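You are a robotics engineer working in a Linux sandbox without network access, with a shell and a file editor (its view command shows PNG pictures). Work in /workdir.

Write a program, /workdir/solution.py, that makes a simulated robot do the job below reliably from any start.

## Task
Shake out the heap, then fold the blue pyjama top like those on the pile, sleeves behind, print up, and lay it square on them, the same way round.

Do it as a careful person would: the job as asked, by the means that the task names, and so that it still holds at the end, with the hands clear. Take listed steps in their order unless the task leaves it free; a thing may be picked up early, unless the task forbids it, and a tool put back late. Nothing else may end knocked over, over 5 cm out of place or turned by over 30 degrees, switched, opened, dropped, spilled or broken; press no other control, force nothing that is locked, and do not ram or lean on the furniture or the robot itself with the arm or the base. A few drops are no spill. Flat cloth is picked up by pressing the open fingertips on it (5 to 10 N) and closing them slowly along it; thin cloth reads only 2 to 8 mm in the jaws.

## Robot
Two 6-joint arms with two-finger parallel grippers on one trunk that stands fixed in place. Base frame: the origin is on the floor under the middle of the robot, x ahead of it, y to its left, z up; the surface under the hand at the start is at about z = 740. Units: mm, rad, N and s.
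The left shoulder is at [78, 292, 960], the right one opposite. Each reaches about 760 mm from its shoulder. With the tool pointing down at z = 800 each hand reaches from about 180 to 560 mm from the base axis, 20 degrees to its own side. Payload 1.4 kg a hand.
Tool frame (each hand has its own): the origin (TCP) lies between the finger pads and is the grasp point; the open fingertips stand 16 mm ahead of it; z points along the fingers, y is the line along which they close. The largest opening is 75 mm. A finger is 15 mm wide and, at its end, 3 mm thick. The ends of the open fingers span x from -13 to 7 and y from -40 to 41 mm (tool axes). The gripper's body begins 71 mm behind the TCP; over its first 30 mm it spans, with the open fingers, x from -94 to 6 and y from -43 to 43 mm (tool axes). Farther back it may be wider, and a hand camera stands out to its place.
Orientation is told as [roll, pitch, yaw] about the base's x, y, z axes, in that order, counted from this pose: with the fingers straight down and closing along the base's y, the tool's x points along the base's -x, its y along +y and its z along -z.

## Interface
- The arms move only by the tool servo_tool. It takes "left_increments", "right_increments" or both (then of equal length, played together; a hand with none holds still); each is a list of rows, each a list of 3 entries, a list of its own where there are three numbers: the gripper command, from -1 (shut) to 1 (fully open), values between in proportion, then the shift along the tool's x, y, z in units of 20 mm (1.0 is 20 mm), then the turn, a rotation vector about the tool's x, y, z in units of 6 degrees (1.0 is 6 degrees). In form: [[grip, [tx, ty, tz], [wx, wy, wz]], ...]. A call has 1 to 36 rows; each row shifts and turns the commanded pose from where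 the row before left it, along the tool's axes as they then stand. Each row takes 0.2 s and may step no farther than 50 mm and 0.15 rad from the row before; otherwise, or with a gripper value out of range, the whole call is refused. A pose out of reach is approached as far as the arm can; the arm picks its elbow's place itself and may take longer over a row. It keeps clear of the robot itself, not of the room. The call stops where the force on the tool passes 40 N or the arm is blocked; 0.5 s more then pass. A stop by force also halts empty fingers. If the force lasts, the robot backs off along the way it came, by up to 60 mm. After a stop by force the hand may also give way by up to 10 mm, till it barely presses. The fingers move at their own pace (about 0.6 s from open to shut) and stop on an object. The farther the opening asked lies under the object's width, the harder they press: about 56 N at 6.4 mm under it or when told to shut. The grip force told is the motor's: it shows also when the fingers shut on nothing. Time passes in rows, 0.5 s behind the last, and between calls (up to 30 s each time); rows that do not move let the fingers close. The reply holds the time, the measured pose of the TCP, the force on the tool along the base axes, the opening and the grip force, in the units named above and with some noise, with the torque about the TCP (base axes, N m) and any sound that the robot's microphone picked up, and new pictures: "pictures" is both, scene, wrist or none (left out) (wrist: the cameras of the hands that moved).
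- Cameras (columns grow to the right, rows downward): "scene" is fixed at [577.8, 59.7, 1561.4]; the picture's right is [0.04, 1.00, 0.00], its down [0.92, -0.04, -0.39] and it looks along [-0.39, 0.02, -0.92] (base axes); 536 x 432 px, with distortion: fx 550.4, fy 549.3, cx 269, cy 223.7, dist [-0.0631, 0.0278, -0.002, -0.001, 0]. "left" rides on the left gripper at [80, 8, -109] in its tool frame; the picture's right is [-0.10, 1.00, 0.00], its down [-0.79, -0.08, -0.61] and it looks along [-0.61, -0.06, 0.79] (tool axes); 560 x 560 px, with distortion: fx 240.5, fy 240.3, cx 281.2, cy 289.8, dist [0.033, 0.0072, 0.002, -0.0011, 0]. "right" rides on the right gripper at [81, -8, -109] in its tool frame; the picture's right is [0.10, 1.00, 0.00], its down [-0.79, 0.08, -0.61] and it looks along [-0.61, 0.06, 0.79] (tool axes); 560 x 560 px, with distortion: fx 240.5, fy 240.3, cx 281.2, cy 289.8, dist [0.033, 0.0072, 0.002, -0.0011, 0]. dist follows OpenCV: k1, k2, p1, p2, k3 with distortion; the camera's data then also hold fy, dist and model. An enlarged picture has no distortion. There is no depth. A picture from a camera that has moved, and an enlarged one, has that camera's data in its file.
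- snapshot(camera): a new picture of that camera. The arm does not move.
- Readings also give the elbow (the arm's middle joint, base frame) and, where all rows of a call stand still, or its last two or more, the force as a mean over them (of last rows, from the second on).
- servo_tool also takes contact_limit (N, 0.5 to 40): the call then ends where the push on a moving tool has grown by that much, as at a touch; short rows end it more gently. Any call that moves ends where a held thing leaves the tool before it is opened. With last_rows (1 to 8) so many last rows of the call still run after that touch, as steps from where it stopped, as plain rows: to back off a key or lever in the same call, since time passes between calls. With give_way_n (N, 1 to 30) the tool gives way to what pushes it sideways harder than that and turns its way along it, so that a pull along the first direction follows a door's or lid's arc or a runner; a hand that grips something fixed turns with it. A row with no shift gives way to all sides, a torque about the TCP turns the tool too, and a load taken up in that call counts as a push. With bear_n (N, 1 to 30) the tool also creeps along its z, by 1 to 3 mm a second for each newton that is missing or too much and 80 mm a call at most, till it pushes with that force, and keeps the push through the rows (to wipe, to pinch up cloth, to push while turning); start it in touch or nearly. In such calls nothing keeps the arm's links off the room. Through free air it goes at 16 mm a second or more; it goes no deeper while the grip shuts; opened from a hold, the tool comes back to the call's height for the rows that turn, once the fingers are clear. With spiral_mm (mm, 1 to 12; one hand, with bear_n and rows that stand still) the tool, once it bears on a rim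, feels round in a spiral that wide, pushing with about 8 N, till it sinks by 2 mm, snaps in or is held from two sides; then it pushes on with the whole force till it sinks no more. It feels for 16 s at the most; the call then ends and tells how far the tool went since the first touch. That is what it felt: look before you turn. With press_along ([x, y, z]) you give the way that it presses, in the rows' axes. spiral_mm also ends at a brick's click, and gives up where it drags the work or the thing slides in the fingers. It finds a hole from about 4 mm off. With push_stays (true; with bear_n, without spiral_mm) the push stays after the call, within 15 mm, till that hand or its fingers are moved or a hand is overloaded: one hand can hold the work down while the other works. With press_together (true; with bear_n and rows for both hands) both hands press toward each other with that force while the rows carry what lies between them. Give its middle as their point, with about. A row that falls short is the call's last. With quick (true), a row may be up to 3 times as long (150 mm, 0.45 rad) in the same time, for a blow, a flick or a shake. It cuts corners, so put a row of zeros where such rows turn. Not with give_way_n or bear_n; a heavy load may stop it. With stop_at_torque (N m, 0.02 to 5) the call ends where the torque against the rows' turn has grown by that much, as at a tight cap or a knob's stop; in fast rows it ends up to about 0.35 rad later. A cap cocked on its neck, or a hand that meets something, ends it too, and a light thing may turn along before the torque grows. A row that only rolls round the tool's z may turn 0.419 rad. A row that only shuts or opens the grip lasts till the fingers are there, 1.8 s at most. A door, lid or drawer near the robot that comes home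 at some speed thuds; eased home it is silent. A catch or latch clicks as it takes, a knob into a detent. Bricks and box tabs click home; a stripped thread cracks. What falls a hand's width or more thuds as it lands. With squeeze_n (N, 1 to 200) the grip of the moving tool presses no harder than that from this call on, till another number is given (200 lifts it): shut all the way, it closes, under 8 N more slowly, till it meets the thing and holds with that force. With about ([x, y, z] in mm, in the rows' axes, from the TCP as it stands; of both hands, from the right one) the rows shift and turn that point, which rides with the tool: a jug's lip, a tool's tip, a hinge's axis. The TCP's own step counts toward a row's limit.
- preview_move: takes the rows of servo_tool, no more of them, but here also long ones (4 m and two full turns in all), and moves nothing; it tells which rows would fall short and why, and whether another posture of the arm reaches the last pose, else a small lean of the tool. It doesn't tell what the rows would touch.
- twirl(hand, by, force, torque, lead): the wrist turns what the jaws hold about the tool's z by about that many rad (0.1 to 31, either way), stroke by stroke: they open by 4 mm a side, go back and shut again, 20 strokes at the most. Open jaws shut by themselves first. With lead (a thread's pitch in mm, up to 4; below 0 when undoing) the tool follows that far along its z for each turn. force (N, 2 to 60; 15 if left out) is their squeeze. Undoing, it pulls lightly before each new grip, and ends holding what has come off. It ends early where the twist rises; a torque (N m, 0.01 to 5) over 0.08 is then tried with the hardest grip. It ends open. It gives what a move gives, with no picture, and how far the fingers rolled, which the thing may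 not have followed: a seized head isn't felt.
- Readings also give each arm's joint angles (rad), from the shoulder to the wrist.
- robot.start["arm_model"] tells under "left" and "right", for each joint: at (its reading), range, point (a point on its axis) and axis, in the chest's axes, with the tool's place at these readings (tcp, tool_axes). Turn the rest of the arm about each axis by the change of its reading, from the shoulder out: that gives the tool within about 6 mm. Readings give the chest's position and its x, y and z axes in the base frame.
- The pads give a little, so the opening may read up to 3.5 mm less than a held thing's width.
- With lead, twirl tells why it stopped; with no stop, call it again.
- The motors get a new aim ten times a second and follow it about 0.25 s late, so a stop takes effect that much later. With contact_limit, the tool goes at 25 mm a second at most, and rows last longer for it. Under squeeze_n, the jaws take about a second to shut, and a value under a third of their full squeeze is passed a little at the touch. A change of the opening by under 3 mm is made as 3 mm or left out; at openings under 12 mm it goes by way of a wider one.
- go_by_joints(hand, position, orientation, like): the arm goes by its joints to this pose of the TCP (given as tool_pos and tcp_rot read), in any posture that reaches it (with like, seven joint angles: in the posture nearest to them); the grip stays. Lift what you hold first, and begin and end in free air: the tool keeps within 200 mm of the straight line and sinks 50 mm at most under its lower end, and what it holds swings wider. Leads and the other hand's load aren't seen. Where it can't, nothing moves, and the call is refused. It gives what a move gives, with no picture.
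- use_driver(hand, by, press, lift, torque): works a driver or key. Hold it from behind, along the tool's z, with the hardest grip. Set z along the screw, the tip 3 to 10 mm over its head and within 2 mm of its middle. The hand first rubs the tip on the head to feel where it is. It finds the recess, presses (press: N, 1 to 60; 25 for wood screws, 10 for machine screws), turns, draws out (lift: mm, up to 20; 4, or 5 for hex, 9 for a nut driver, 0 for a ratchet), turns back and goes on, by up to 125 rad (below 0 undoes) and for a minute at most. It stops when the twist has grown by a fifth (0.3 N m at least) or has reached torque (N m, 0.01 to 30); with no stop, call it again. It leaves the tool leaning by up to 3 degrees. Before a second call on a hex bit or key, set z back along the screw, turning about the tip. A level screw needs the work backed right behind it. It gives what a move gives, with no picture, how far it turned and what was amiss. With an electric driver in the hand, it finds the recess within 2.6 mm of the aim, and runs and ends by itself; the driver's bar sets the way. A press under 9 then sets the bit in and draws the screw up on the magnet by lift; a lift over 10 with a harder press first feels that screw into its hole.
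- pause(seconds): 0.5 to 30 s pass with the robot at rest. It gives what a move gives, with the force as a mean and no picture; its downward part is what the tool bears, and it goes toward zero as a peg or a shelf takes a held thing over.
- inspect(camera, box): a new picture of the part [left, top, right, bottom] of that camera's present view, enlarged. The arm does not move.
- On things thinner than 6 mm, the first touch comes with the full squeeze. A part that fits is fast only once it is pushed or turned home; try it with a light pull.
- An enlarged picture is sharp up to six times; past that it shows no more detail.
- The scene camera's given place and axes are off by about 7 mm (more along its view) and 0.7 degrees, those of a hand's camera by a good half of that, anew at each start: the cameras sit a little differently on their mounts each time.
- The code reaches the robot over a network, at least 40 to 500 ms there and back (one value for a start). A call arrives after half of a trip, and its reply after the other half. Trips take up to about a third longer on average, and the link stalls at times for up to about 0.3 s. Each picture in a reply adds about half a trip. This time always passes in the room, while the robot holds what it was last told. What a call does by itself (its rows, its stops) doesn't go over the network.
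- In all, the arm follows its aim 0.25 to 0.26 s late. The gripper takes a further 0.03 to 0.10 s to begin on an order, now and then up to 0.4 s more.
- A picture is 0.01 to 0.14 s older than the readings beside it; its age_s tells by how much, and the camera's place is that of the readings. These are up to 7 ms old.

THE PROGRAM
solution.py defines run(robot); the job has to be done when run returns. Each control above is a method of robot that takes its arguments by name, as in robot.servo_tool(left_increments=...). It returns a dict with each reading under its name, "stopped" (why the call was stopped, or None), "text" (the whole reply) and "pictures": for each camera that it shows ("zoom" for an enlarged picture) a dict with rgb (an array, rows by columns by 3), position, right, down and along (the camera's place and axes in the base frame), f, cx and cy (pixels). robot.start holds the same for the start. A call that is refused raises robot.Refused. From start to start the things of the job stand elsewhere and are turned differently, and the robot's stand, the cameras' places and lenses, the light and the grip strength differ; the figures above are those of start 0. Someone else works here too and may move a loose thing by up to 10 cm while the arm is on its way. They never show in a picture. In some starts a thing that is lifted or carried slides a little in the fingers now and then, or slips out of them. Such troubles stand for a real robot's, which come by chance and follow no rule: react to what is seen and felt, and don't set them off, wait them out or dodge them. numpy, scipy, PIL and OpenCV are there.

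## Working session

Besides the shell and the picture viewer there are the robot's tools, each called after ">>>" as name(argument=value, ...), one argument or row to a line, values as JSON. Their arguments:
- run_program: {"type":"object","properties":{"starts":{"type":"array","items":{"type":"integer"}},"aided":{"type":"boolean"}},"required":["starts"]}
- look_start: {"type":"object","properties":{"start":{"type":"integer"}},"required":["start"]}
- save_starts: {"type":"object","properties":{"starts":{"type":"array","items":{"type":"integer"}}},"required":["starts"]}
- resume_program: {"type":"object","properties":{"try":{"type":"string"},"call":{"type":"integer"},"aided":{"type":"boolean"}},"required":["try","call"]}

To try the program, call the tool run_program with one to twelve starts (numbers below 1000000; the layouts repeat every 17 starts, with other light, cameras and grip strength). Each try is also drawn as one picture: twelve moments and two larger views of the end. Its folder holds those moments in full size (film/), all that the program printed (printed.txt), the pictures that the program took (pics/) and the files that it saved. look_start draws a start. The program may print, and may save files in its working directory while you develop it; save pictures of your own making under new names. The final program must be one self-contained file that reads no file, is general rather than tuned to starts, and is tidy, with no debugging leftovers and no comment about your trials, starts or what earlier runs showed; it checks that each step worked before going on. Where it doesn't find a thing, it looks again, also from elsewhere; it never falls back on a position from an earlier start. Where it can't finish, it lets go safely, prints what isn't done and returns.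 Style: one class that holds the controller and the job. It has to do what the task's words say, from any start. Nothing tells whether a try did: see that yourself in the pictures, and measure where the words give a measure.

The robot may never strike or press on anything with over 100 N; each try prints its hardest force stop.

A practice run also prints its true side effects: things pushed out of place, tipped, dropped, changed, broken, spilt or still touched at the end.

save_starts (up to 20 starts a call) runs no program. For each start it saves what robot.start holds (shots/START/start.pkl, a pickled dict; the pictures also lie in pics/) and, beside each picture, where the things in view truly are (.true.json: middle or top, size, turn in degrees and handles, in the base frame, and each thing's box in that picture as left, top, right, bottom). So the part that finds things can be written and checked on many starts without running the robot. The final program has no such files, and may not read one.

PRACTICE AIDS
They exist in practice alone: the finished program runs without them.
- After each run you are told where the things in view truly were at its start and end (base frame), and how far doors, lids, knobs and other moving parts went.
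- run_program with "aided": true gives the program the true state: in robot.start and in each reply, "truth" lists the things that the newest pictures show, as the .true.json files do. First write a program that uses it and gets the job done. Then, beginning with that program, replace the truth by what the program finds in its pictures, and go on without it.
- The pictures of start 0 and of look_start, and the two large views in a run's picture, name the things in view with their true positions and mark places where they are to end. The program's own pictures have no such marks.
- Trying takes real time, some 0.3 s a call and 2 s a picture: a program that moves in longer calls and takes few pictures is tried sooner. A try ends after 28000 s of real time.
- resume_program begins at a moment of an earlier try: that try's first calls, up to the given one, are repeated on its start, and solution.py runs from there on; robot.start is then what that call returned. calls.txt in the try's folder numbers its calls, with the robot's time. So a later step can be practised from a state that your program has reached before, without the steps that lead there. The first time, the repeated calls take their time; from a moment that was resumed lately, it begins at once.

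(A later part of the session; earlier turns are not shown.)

View /workdir/tmp/a.png

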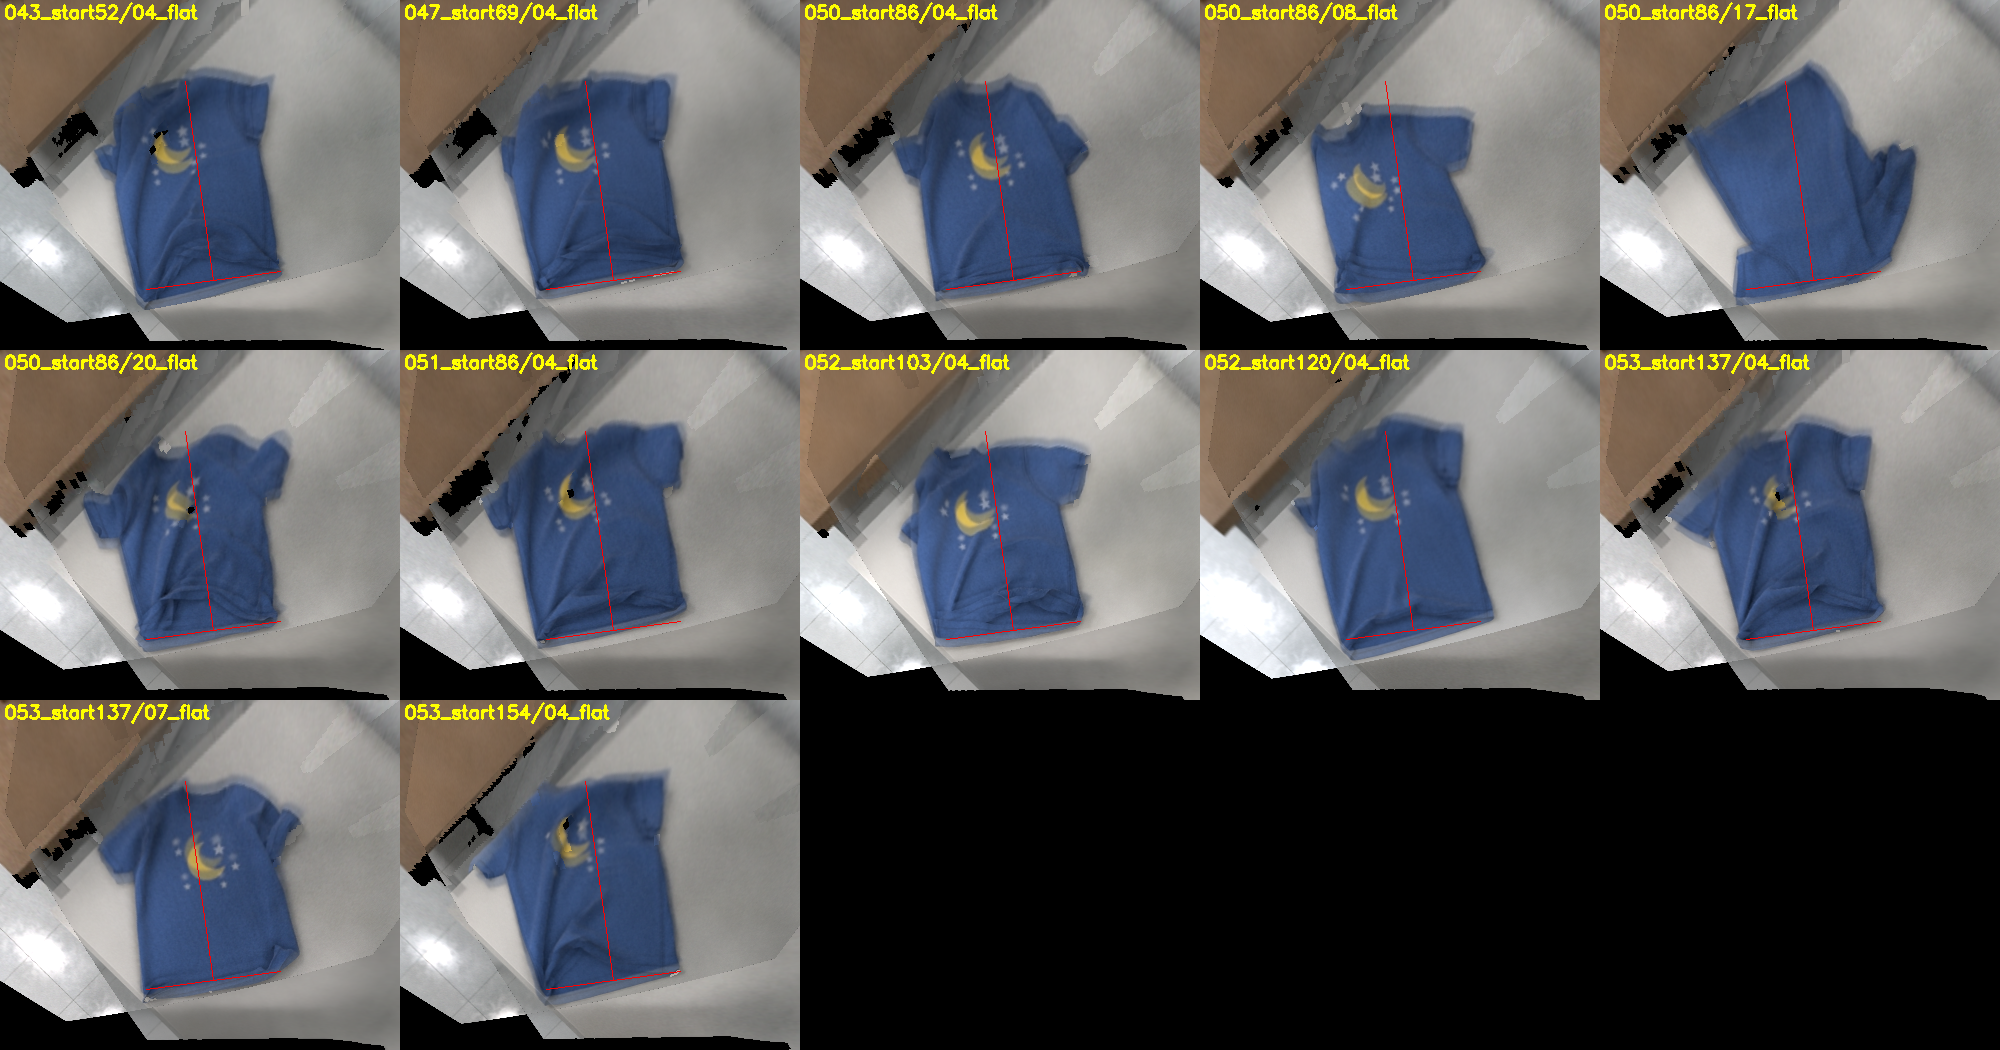

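View /workdir/runs/053_start154/film.png

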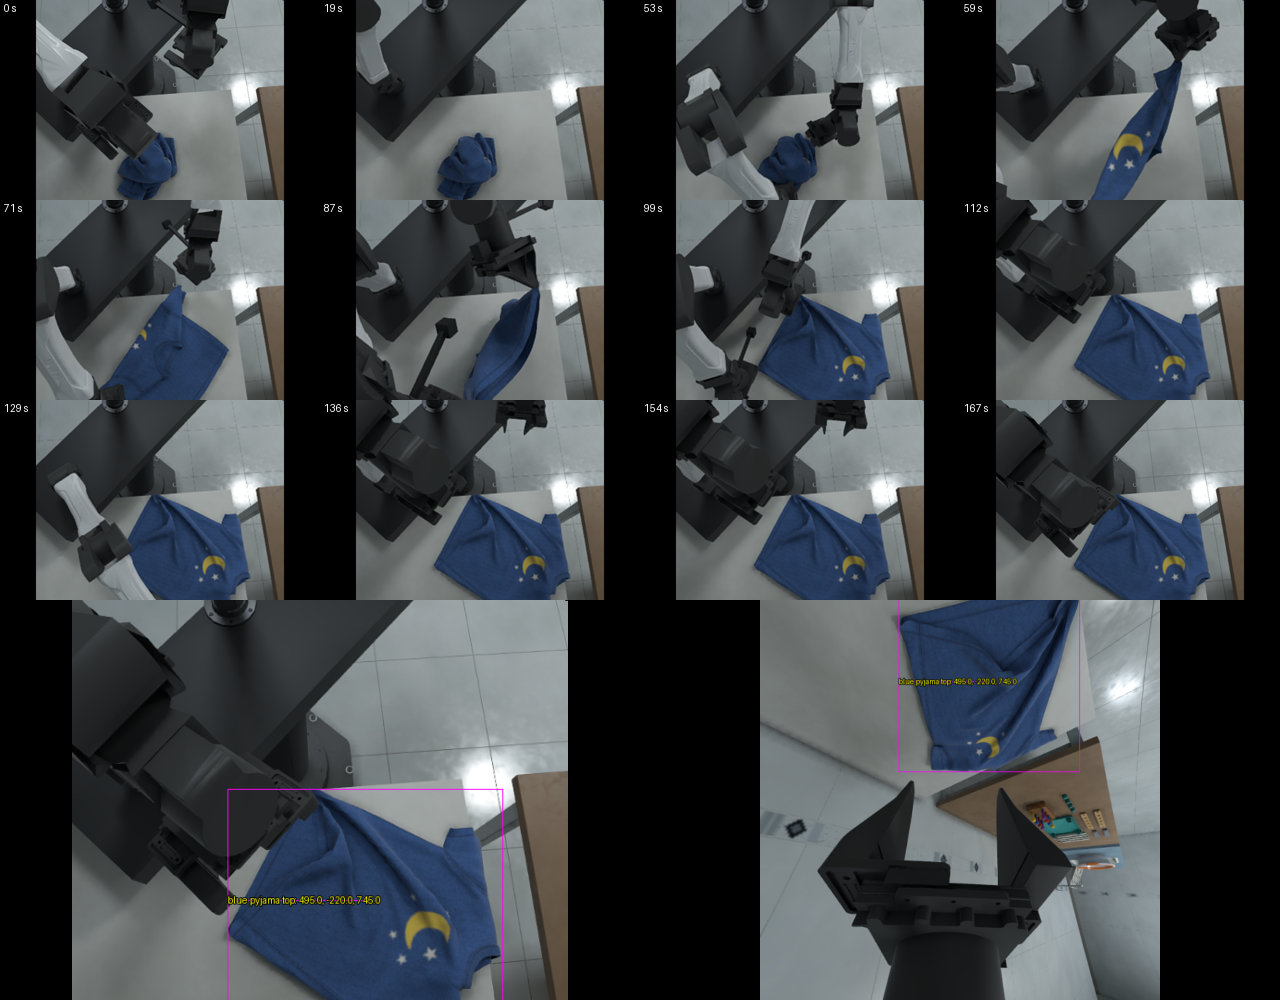

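```bash
cd /workdir; wc -l dev/*.py; cat dev/a_geom.py dev/b_arm.py
```

```text
   272 dev/a_geom.py
   205 dev/b_arm.py
   189 dev/base.py
   164 dev/c_eye.py
    95 dev/d_map.py
   144 dev/e_hand.py
     4 dev/ed.py
     5 dev/exp10.py
     7 dev/exp11.py
    19 dev/exp12.py
     4 dev/exp13.py
    14 dev/exp14.py
     8 dev/exp15.py
    10 dev/exp16.py
    29 dev/exp17.py
    19 dev/exp18.py
    21 dev/exp19.py
     4 dev/exp20.py
    29 dev/exp21.py
    18 dev/exp22.py
    17 dev/exp23.py
   155 dev/f_room.py
    57 dev/fake.py
    54 dev/fitcal.py
    26 dev/fitcal2.py
    45 dev/fitcal3.py
    41 dev/fitgap.py
   221 dev/g_pile.py
   287 dev/h_job.py
    48 dev/kin.py
    58 dev/manh.py
    22 dev/off.py
    31 dev/probe3.py
    42 dev/probe4.py
    24 dev/push1.py
    38 dev/sfm.py
     9 dev/show.py
    21 dev/st.py
    19 dev/stage.py
    30 dev/vis.py
    54 dev/z_dev.py
  2559 total
"""Shakes out a crumpled pyjama top, folds it and lays it on the pile of folded ones.

Units are mm, degrees and N, in the robot's base frame. A pose is (position, rotation matrix) of a
hand's TCP. On the garment, s runs from the collar to the hem and t across it from its middle.
"""
import contextlib
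import itertools
from collections import namedtuple

import cv2
import numpy as np
from scipy import ndimage
from scipy.optimize import least_squares
from scipy.spatial.transform import Rotation

HANDS = ("left", "right")
TABLE_Z = 740.0
PILE_Z = 782.0
PILE_HALF = np.array([114.5, 94.5])
PILE_GYRATION = 75.0  # of its friction on the table
PUSH_LEAN, PUSH_Z, PUSH_LEG, PUSH_GAIN, PUSH_GRIP, PUSH_LEAD, PUSH_SHORT = 6, 749.0, 17, 0.6, 0.68, 0.6, 10
DRAW_FORCE, DRAW_DEPTHS = 20, (62, 36)
PUSH_LENGTHS = (40, 90, 160)
PUSH_REACH = ((0, 30, 60, 100, 130), (640, 595, 560, 545, 455))  # a push's angle to the arm, and how far out it may begin
PUSH_EFFORT = {"left": 2.5, "right": 1.0}
MOON = np.array([165.0, -10.0])  # (s, t) of the middle of the print's moon
# The print as discs (s and t from there, radius): the moon, the bite out of it, and the stars.
PRINT_DISCS = [(-8.8, 11.2, 39.8), (-24.1, 30.3, 33.1), (-27, 37, 8), (-32, -46, 5), (10, 67, 5), (38, -31, 5), (42, 41, 5)]
PRINT_SHOWS = 0.2  # the least match with it
# Poses (radius, azimuth, z, tilt, spin) of the left and right hand from which the room is first seen.
SURVEY = [((330, 8, 1030, 12, 30), (330, -10, 1030, 12, -30)), ((380, -35, 1060, 23, -30), (320, -55, 1060, 15, 30)),
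          ((220, -25, 1110, 32), (220, 25, 1110, 32))]
PARKED = (230, 0, 1090, 25)
# Ways (s, height, tilt) along which the hands lay the top down: by its cuffs, by its hem, and by its middle.
CUFF_LAY = [(660, 350, 60), (640, 295, 55), (545, 185, 40), (430, 75, 20), (345, 15, 5)]
HEM_LAY = [(715, 455, 70), (690, 415, 65), (600, 320, 55), (500, 215, 45), (400, 110, 30), (312, 14, 10)]
HALF_LAY = [(290, 250, 35), (275, 190, 35), (180, 160, 35), (100, 105, 35), (45, 50, 40), (10, 12, 45)]
LAY_SHEAR, LAY_REST = 0.06, 6
PILE_LIFT = [(-40, 130, 40), (0, 240, 35), (0, 345, 30)]
# Turns (1, the top beyond the pile in the left view, the top in the right view) into the s of its two sides on the pile.
LAY_GAUGE = np.array([[-7.9, -0.34, 0.39], [-5.9, -0.51, 0.77]])
LAY_TOLERANCE = 10
PILE_LAY = [(-82, 345, 30), (-57, 305, 30), (3, 245, 35), (48, 200, 40), (98, 172, 45), (143, 163, 45), (98, 188, 45), (75, 184, 45),
            (31, 132, 40), (-11, 80, 40), (-53, 36, 45), (-81, 14, 45)]
LINE_GAPS, LINE_FORCE, HALF_TWIST, CREEP = (4.4, 4.0), 8.0, 12, 0.02
CUFF_INSETS, CUFF_CLOSING, CUFF_OPENING, CUFF_SPIN, CUFF_REACH = [(-10, 0), (12, -12)], 48, 30, 30, 645
HEM_INSET, HEM_CLOSING, HEM_OPENING, HEM_TAUT = (4, 20), 0, 32, 10
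HALF_LENGTH, MID_SKEW, MID_INSET, MID_OPENING, MID_TAUT = 221, -1.0, 20, 44, 15
SIDE_FOLD, SHOULDER_INSET, FOLD_INSET, LINE_OPENING, LINE_TAUT, LAY_FORWARD, OFFSET_GAIN = 86, 62, 26, 44, 15, 15, 0.9
UPRIGHT, LINE_LEANS, LAY_LEANS, LINE_TWIST = {"left": 0, "right": 0}, {"left": 35, "right": 0}, {"left": 10, "right": 0}, 12
LEEWAYS = (1.0, 1.0, 1.0, 1.15, 1.3, 1.5, 2.0)
UP = np.array([0.0, 0.0, 1.0])
FINGERS_DOWN = np.diag([-1.0, 1.0, -1.0])
FINGERTIPS = np.array([-3.0, 0.0, 16.0])
FINGER_SLANTS = np.array([[22.0, 12.0], [22.0, -12.0], [0.0, 15.0], [0.0, -15.0]])  # of the shut fingers' edges, about y and x
OPEN_TIP = np.array([5.1, 39.6, 16.0])
CAMERA = np.array([80.0, 0.0, -109.0])
WRIST_TO_TCP = np.array([44.0, 0.0, 166.3])
ARM_BASE = {"left": np.array([60.0, 300.0, 960.0]), "right": np.array([60.0, -300.0, 960.0])}
SHOULDER, UPPER_ARM, FOREARM, FOREARM_BEND, WRIST = 20.0, 264.0, 252.24, 0.24018, 73.9
JOINT_MIN = np.array([-2.58, -1.535, 0.6, -1.535, 0.035, -2.059])
JOINT_MAX = np.array([2.58, 2.059, 3.054, 1.535, 3.106, 2.059])
JOINT_LAG = np.array([4.5, 15, 12, 12, 9.5, 8.3]) / 1000  # how far friction makes a joint trail its command
JOINT_SAG = np.array([0, -2, 7, -1, 0, 0]) / 1000
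ARM_STIFFNESS = 65000.0  # N/mm downward, times the square of the reach
BODY = np.array([165.0, 432.0, 850.0])  # the front, side and top of the box that the robot stands on
KEEP_OUT = np.array([262.0, 494.0])  # fingertips near the table hardly get inside this box round the robot
# Spheres that wrap an arm: link (upper arm, forearm, wrist, tool), x and z on it, radius, and how far the centre
# stays from the robot's body and from the table.
SPHERE_LINK, SPHERE_X, SPHERE_Z, SPHERE_RADIUS, BODY_GAP, TABLE_GAP = np.array([
    [0, 190, 0, 40, 60, 0], [0, 266, 0, 55, 60, 0], [1, 68, 43, 52, 60, 50], [1, 122, 34, 38, 60, 50],
    [1, 184, 12, 33, 60, 50], [1, 256, 0, 42, 60, 60], [2, 0, -78, 38, 55, 60], [2, 50, -82, 35, 55, 40],
    [2, 90, -88, 29, 55, 40], [3, -44, -130, 42, 65, 60], [3, -44, -90, 52, 80, 55], [3, -28, -55, 42, 74, 38],
    [3, -10, -25, 26, 54, 15], [3, 0, 0, 20, 44, -99], [3, 25, -115, 18, 34, 25], [3, 80, -109, 22, 34, 26]]).T


def turn(axis, degrees):
    """Rotation matrix about the x (0), y (1) or z (2) axis."""
    c, s = np.cos(np.radians(degrees)), np.sin(np.radians(degrees))
    i, j = (axis + 1) % 3, (axis + 2) % 3
    matrix = np.eye(3)
    matrix[i, i], matrix[i, j], matrix[j, i], matrix[j, j] = c, -s, s, c
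    return matrix


def from_rotvec(vector):
    return Rotation.from_rotvec(vector).as_matrix()


def to_rotvec(matrix):
    return Rotation.from_matrix(matrix).as_rotvec()


def unit(degrees):
    return np.stack([np.cos(np.radians(degrees)), np.sin(np.radians(degrees))], axis=-1)


def bearing(vector):
    return np.degrees(np.arctan2(np.asarray(vector)[..., 1], np.asarray(vector)[..., 0]))


def wrap(degrees, period=360.0):
    return (degrees + period / 2) % period - period / 2


def at_height(xy, z):
    return np.array([xy[0], xy[1], z], float)


def attitude(heading, tilt, spin=0.0):
    """Fingers that lean by tilt toward the heading; at no spin they close across the heading."""
    return turn(2, heading) @ turn(1, -tilt) @ turn(2, spin) @ FINGERS_DOWN


def joints_for(hand, pose):
    """Joint angles (rad) that give a pose; where the arm is too short, the elbow's lies far beyond its range."""
    position, rotation = pose[:2]
    wrist = position - rotation @ WRIST_TO_TCP - ARM_BASE[hand]
    pan = np.arctan2(wrist[1], wrist[0])
    into_plane = turn(2, -np.degrees(pan))
    fingers, wrist = into_plane @ rotation[:, 2], into_plane @ wrist
    side, pitch = np.arcsin(np.clip(fingers[1], -1, 1)), np.arctan2(fingers[0], -fingers[2])
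    u, v = wrist[0] - SHOULDER - WRIST * np.sin(pitch), wrist[2] + WRIST * np.cos(pitch)
    span = np.hypot(u, v)
    cosine = (UPPER_ARM ** 2 + span ** 2 - FOREARM ** 2) / (2 * UPPER_ARM * span)
    upper = np.arctan2(v, u) + np.arccos(np.clip(cosine, -1, 1))
    fore = np.arctan2(v - UPPER_ARM * np.sin(upper), u - UPPER_ARM * np.cos(upper)) - FOREARM_BEND
    lacking = max(span - UPPER_ARM - FOREARM, 0) / 50
    roll = (turn(1, -np.degrees(pitch)) @ turn(0, np.degrees(side))).T @ into_plane @ rotation @ FINGERS_DOWN
    return np.array([pan, np.pi / 2 - upper, upper - fore - lacking, np.pi / 2 + fore - pitch, np.pi / 2 + side,
                     np.arctan2(roll[1, 0], roll[0, 0])])


def pose_for(hand, joints):
    upper = np.pi / 2 - joints[1]
    fore = upper - joints[2] + FOREARM_BEND
    pitch = np.pi - joints[1] - joints[2] - joints[3]
    wrist = np.array([SHOULDER + UPPER_ARM * np.cos(upper) + FOREARM * np.cos(fore) + WRIST * np.sin(pitch), 0.0,
                      UPPER_ARM * np.sin(upper) + FOREARM * np.sin(fore) - WRIST * np.cos(pitch)])
    pan = turn(2, np.degrees(joints[0]))
    rotation = (pan @ turn(1, -np.degrees(pitch)) @ turn(0, np.degrees(joints[4]) - 90)
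                @ turn(2, np.degrees(joints[5])) @ FINGERS_DOWN)
    return ARM_BASE[hand] + pan @ wrist + rotation @ WRIST_TO_TCP, rotation


def spheres(hand, pose, joints):
    """Centres of the spheres that wrap an arm."""
    upper = np.pi / 2 - joints[1]
    slopes = np.exp(1j * np.array([upper, upper - joints[2] + FOREARM_BEND, np.pi - joints[1:4].sum()]))
    starts = SHOULDER + np.cumsum([0, UPPER_ARM * slopes[0], FOREARM * slopes[1]])
    on_arm = SPHERE_LINK < 3
    link = SPHERE_LINK[on_arm]
    flat = starts[link] + slopes[link] * (SPHERE_X + 1j * SPHERE_Z)[on_arm]
    arm = ARM_BASE[hand] + np.array([flat.real * np.cos(joints[0]), flat.real * np.sin(joints[0]), flat.imag]).T
    return np.vstack([arm, pose[0] + np.array([SPHERE_X, SPHERE_Z]).T[~on_arm] @ pose[1][:, ::2].T])


def sphere_gaps(left, right):
    return np.linalg.norm(left[:, None] - right, axis=2) - SPHERE_RADIUS[:, None] - SPHERE_RADIUS


def gap_between(poses):
    """The free space between the two arms at {hand: pose}."""
    return float(sphere_gaps(*(spheres(hand, poses[hand], joints_for(hand, poses[hand])) for hand in HANDS)).min())


def tips_of(pose):
    return pose[0] + pose[1] @ FINGERTIPS


def on_tips(point, rotation):
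    """The pose whose lowest fingertip edge is at a point."""
    return np.array(point, float) - rotation @ FINGERTIPS + UP * 9 * abs(rotation[2, 0]), rotation


def raised(pose, height):
    return pose[0] + UP * height, pose[1]


def displaced(pose, xy):
    return pose[0] + at_height(xy, 0), pose[1]


def backed(pose, distance):
    return pose[0] - distance * pose[1][:, 2], pose[1]


def azimuth(hand, point):
    return bearing(np.asarray(point)[..., :2] - ARM_BASE[hand][:2])


def give(hand, pose):
    """How far (mm) an arm yields upward to each newton."""
    return np.sum((pose[0] - ARM_BASE[hand])[:2] ** 2) / ARM_STIFFNESS


def radial_pose(hand, radius, azimuth, z, tilt, spin=0.0):
    return at_height(ARM_BASE[hand][:2] + radius * unit(azimuth), z), attitude(azimuth, tilt, spin)


def off_box(points, half):
    """How far points lie outside a box round the origin."""
    beyond = np.abs(points) - half
    return np.linalg.norm(np.maximum(beyond, 0), axis=-1) + np.minimum(beyond.max(axis=-1), 0)


def hardship(value, easy, utmost):
    """A cost that begins where a value passes what is easy, and grows steeply beyond the utmost."""
    share = np.maximum((value - easy) / (utmost - easy), 0)
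    return 4 * share ** 2 + 6 * share ** 4


def print_pattern():
    """Weights, on cells of 2 mm round the moon's middle, of where the print lies."""
    cells = np.moveaxis(np.mgrid[-80:81:2, -80:81:2], 0, -1)
    outer, inner, *stars = (np.clip((radius - np.linalg.norm(cells - (s, t), axis=2)) / 3 + 0.5, 0, 1)
                            for s, t, radius in PRINT_DISCS)
    pattern = np.maximum(outer - inner, 0) + 1.5 * sum(stars)
    return (pattern / pattern.sum()).astype(np.float32)


def box_pattern(half):
    """Weights, on cells of 2 mm, of a rectangle's rim: positive inside its edges and negative outside."""
    outside = (np.abs(np.moveaxis(np.mgrid[-180:181:2, -180:181:2], 0, -1)) - half).max(axis=2)
    pattern = -np.tanh(outside / 3) * (np.abs(outside) < 26)
    return (pattern / np.abs(pattern).sum()).astype(np.float32)


Outline = namedtuple("Outline", "grid mask z views")  # the cells at height z that the top covers in some views


class Unfinished(Exception):
    """The job cannot go on; the message tells why."""


class Setback(Exception):
    """A step did not work, and the top has to be spread out anew; the message tells why."""


class Frame:
    """Plane coordinates (s, t) with their origin and the heading of s in the base frame, and a grid on them."""

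    def __init__(self, origin, heading, s_range=(-400, 400), t_range=(-400, 400), cell=2.0):
        self.origin, self.heading, self.cell = np.array(origin[:2], float), heading, cell
        self.s, self.t = np.arange(*s_range, cell), np.arange(*t_range, cell)
        self.shape = len(self.s), len(self.t)

    def xy(self, s, t):
        return self.origin + np.multiply.outer(s, unit(self.heading)) + np.multiply.outer(t, unit(self.heading + 90))

    def st(self, xy):
        return (np.asarray(xy)[..., :2] - self.origin) @ np.array([unit(self.heading), unit(self.heading + 90)]).T

    def moved(self, s, t, degrees=0.0):
        return Frame(self.xy(s, t), self.heading + degrees)

    def offset_of(self, other):
        """How far another frame lies from this one, and by how many degrees it is turned."""
        return np.linalg.norm(other.origin - self.origin), abs(wrap(other.heading - self.heading))

    def grid(self, s_range, t_range, cell=2.0):
        return Frame(self.origin, self.heading, s_range, t_range, cell)

    def points(self, z):
        return np.dstack([self.xy(*np.meshgrid(self.s, self.t, indexing="ij")), np.full(self.shape, z)])

    def cells(self, mask):
        """The (s, t) of a mask's cells."""
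        return np.c_[self.s[rows], self.t[columns]]




class TopFolder:
    """The controller of both arms and their cameras, and the folding job."""

    def __init__(self, robot):
        self.robot = robot
        self.reply = robot.start
        self.wrist_error = {hand: np.zeros(6) for hand in HANDS}
        self.mount_error = {hand: np.zeros(3) for hand in HANDS}
        self.seat_error = {hand: np.zeros(3) for hand in HANDS}
        self.opening = {hand: float(self.reply[hand + "_finger_gap"]) for hand in HANDS}
        self.sent = {hand: self.read_pose(hand) for hand in HANDS}
        self.adrift = set()
        self.white, self.print_offsets = {}, {}
        self.room_yaw = None
        self.table = None
        self.home = self.pile = self.pushes_home = None
        self.heaped, self.pile_away, self.covered = True, False, False
        self.undone = []
        self.spread_at = self.halve_at = self.pile_at = None

    # ------------------------------------------------------------------ postures

    def read_pose(self, hand):
        rotation = Rotation.from_euler("xyz", self.reply[hand + "_tcp_rot"]).as_matrix() @ FINGERS_DOWN
        return np.array(self.reply[hand + "_tool_pos"], float), rotation

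    def shifted(self, hand, pose, sign):
        """Turns a pose as read into the true one (sign 1), or a true one into its reading (sign -1)."""
        joints = joints_for(hand, pose)
        return pose_for(hand, joints + sign * self.wrist_error[hand]) if joints[2] > FOREARM_BEND else pose[:2]

    def pose(self, hand):
        return self.shifted(hand, self.read_pose(hand), 1)

    def aim(self, hand):
        return self.shifted(hand, self.sent[hand], 1)

    def strains(self, poses, pile=None):
        """By how much poses (about mm) pass the margins kept from the joints' ends, the robot, the table and a pile.

        The second result tells how far the two arms come inside the margin between them.
        """
        own, centres = [], {}
        for hand, pose in poses.items():
            joints = joints_for(hand, pose)
            centres[hand] = places = spheres(hand, pose, joints)
            joints = joints - self.wrist_error[hand]
            below = TABLE_GAP + TABLE_Z - places[:, 2]
            own += [(0.1 - np.minimum(joints - JOINT_MIN, JOINT_MAX - joints)) * 120, BODY_GAP - off_box(places, BODY),
                    105 - np.linalg.norm(places - ARM_BASE[hand], axis=1), below]
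            if pile:
                own.append(np.minimum(below + PILE_Z - TABLE_Z, SPHERE_RADIUS - off_box(pile.st(places), PILE_HALF)))
        mutual = 45 - sphere_gaps(centres["left"], centres["right"]).min(axis=1) if len(poses) == 2 else np.zeros(1)
        return np.maximum(np.concatenate(own), 0), np.maximum(mutual, 0)

    def arranged(self, points, wishes, guesses=None, twist=15.0, lean=25.0, level=1.0, pile=None, rises=(0,)):
        """Poses with the fingertips at points that fit the arms, turned as near to the wished rotations as can be.

        twist and lean tell by how many degrees they may readily differ; level, how far (sine) the closing line may
        slope. Gives the cost and the poses; the cost is infinite where they do not fit.
        """
        hands, guesses = list(points), guesses or wishes

        def poses_of(values):
            return {hand: on_tips(points[hand], from_rotvec(values[3 * index:][:3]) @ guesses[hand])
                    for index, hand in enumerate(hands)}

        def misfit(values):
            poses = poses_of(values)
            parts = [values / 1.2]
            for rise in rises:
                own, mutual = self.strains({hand: raised(pose, rise) for hand, pose in poses.items()}, pile)
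                parts += [own, mutual / 8]
            for hand, (_, rotation) in poses.items():
                turned = wrap(bearing(rotation[:, 1]) - bearing(wishes[hand][:, 1]))
                parts += [[turned / twist, rotation[2, 1] / level], (rotation - wishes[hand])[:, 2] / np.radians(lean)]
            return np.concatenate(parts)

        fit = least_squares(misfit, np.zeros(3 * len(hands)), x_scale=0.3, ftol=1e-3, xtol=1e-3, max_nfev=40)
        poses = poses_of(fit.x)
        own, mutual = self.strains(poses, pile)
        return (fit.cost if own.max() < 7 and mutual.max() < 38 else np.inf), poses

    def fitted(self, points, wishes, guesses=None, twist=15.0):
        """As arranged, but the hands turn farther from the wished rotations where nothing else fits."""
        for slack, start in ((1, guesses), (3, guesses), (3, {hand: attitude(azimuth(hand, points[hand]), 15) for hand in points})):
            cost, poses = self.arranged(points, wishes, start, twist * slack, 25 * slack)
            if np.isfinite(cost):
                return poses
        raise Unfinished("a place is out of the arms' reach")

    def eased(self, hand, pose):
        """The pose, leant and turned as far as the arm needs to fit."""
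        if self.strains({hand: pose})[0].max() < 7:
            return pose
        return self.fitted({hand: tips_of(pose) - UP * 9 * abs(pose[1][2, 0])}, {hand: pose[1]})[hand]

    # ------------------------------------------------------------------ moves

    def play(self, paths, **options):
        """Plays lists of (position, rotation, opening), one entry a row; tells whether all of it was done."""
        count = len(next(iter(paths.values())))
        if count > 36:
            return (self.play({hand: path[:count // 2] for hand, path in paths.items()}, **options)
                    and self.play({hand: path[count // 2:] for hand, path in paths.items()}, **options))
        ends, rows = {}, {}
        for hand, path in paths.items():
            position, rotation = self.sent[hand]
            rows[hand + "_increments"] = steps = []
            for entry in path:
                next_position, next_rotation = self.shifted(hand, entry, -1)
                steps.append([float(np.clip(entry[2] / 37.5 - 1, -1, 1)),
                              (rotation.T @ (next_position - position) / 20).tolist(),
                              (to_rotvec(rotation.T @ next_rotation) / np.radians(6)).tolist()])
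                position, rotation = next_position, next_rotation
            ends[hand] = position, rotation
        self.reply = self.robot.servo_tool(**rows, **options)
        self.sent.update(ends)
        for hand, path in paths.items():
            self.opening[hand] = path[-1][2]
            if self.reply["stopped"] or hand + " hand out of reach" in self.reply["text"]:
                self.sent[hand] = self.read_pose(hand)
                self.adrift.add(hand)
        return not self.reply["stopped"] and all(np.linalg.norm(self.sent[hand][0] - ends[hand][0]) < 25 for hand in paths)

    def regain(self, hands):
        """Sets the commanded pose of hands in free air anew where a move that was cut short has left it uncertain."""
        for hand in self.adrift & set(hands):
            position, rotation = self.sent[hand]
            if position[2] > TABLE_Z + 80:
                with contextlib.suppress(self.robot.Refused):
                    self.reply = self.robot.go_by_joints(
                        hand=hand, position=position.tolist(), like=list(self.reply[hand + "_joint angles"]),
                        orientation=Rotation.from_matrix(rotation @ FINGERS_DOWN).as_euler("xyz").tolist())
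                    self.adrift.remove(hand)

    @staticmethod
    def between(hand, start, end, count, by_joints):
        shares = np.arange(1, count + 1) / count
        if by_joints:
            first, last = joints_for(hand, start), joints_for(hand, end)
            return [pose_for(hand, first + (last - first) * share) for share in shares]
        twist = to_rotvec(start[1].T @ end[1])
        return [(start[0] + (end[0] - start[0]) * share, start[1] @ from_rotvec(twist * share)) for share in shares]

    def rows_through(self, ways, step, by_joints=False):
        """Cuts equally long lists of poses into rows that the hands can play together."""
        paths = {hand: [] for hand in ways}
        here = {hand: self.aim(hand) for hand in ways}
        for index in range(len(next(iter(ways.values())))):
            count = 1
            while True:
                legs = {hand: self.between(hand, here[hand], ways[hand][index], count, by_joints) for hand in ways}
                need = max(max(np.linalg.norm(b[0] - a[0]) / step, np.linalg.norm(to_rotvec(a[1].T @ b[1])) / 0.135)
                           for hand, leg in legs.items() for a, b in zip([here[hand]] + leg, leg))
                if need <= 1:
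                    break
                if count > 100:
                    raise Unfinished("there is no smooth way to a pose")
                count = max(count + 1, int(count * need))
            for hand, leg in legs.items():
                paths[hand] += [pose + (self.opening[hand],) for pose in leg]
                here[hand] = leg[-1]
        return paths

    def follow(self, ways, step=45.0, by_joints=False, settle=0, **options):
        """Moves hands through equally long lists of poses, then rests for some rows."""
        paths = self.rows_through(ways, step, by_joints)
        return self.play({hand: path + path[-1:] * settle for hand, path in paths.items()}, **options)

    def move(self, ways, **options):
        """As follow, for {hand: pose or list of poses}, with each pose eased to fit its arm."""
        return self.follow({hand: [self.eased(hand, pose) for pose in (way if isinstance(way, list) else [way])]
                            for hand, way in ways.items()}, **options)

    def least_gap(self, paths):
        """The least free space between the arms along paths; a hand that has none stands still."""
        count = len(next(iter(paths.values())))
        return min(gap_between({hand: paths[hand][row] if hand in paths else self.aim(hand) for hand in HANDS})
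                   for row in range(count))

    def travel(self, poses, **options):
        """Moves free hands to poses by their joints: together, or one after the other where that is safer."""
        self.regain(poses)
        ways = {hand: [self.eased(hand, pose)] for hand, pose in poses.items()}
        if len(poses) == 2:
            plans = [ways]
            for first, second in (HANDS, HANDS[::-1]):
                here, there = {hand: [self.aim(hand)] for hand in HANDS}, [radial_pose(second, *PARKED)]
                plans += [{first: ways[first] * 2, second: here[second] + ways[second]},
                          {first: here[first] + ways[first] * 2, second: there * 2 + ways[second]}]
            ways = max(plans, key=lambda plan: min(self.least_gap(self.rows_through(plan, 45, True)), 45) - 6 * len(plan["left"]))
        return self.move(ways, by_joints=True, settle=1, **options)

    def jaws(self, hands, opening):
        return self.play({hand: [self.aim(hand) + (opening,)] for hand in hands})

    def holds(self, hand):
        return self.opening[hand] == 0 and 0.3 < self.reply[hand + "_finger_gap"] < 20

    def park(self, hand):
        self.travel({hand: radial_pose(hand, *PARKED)})
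```

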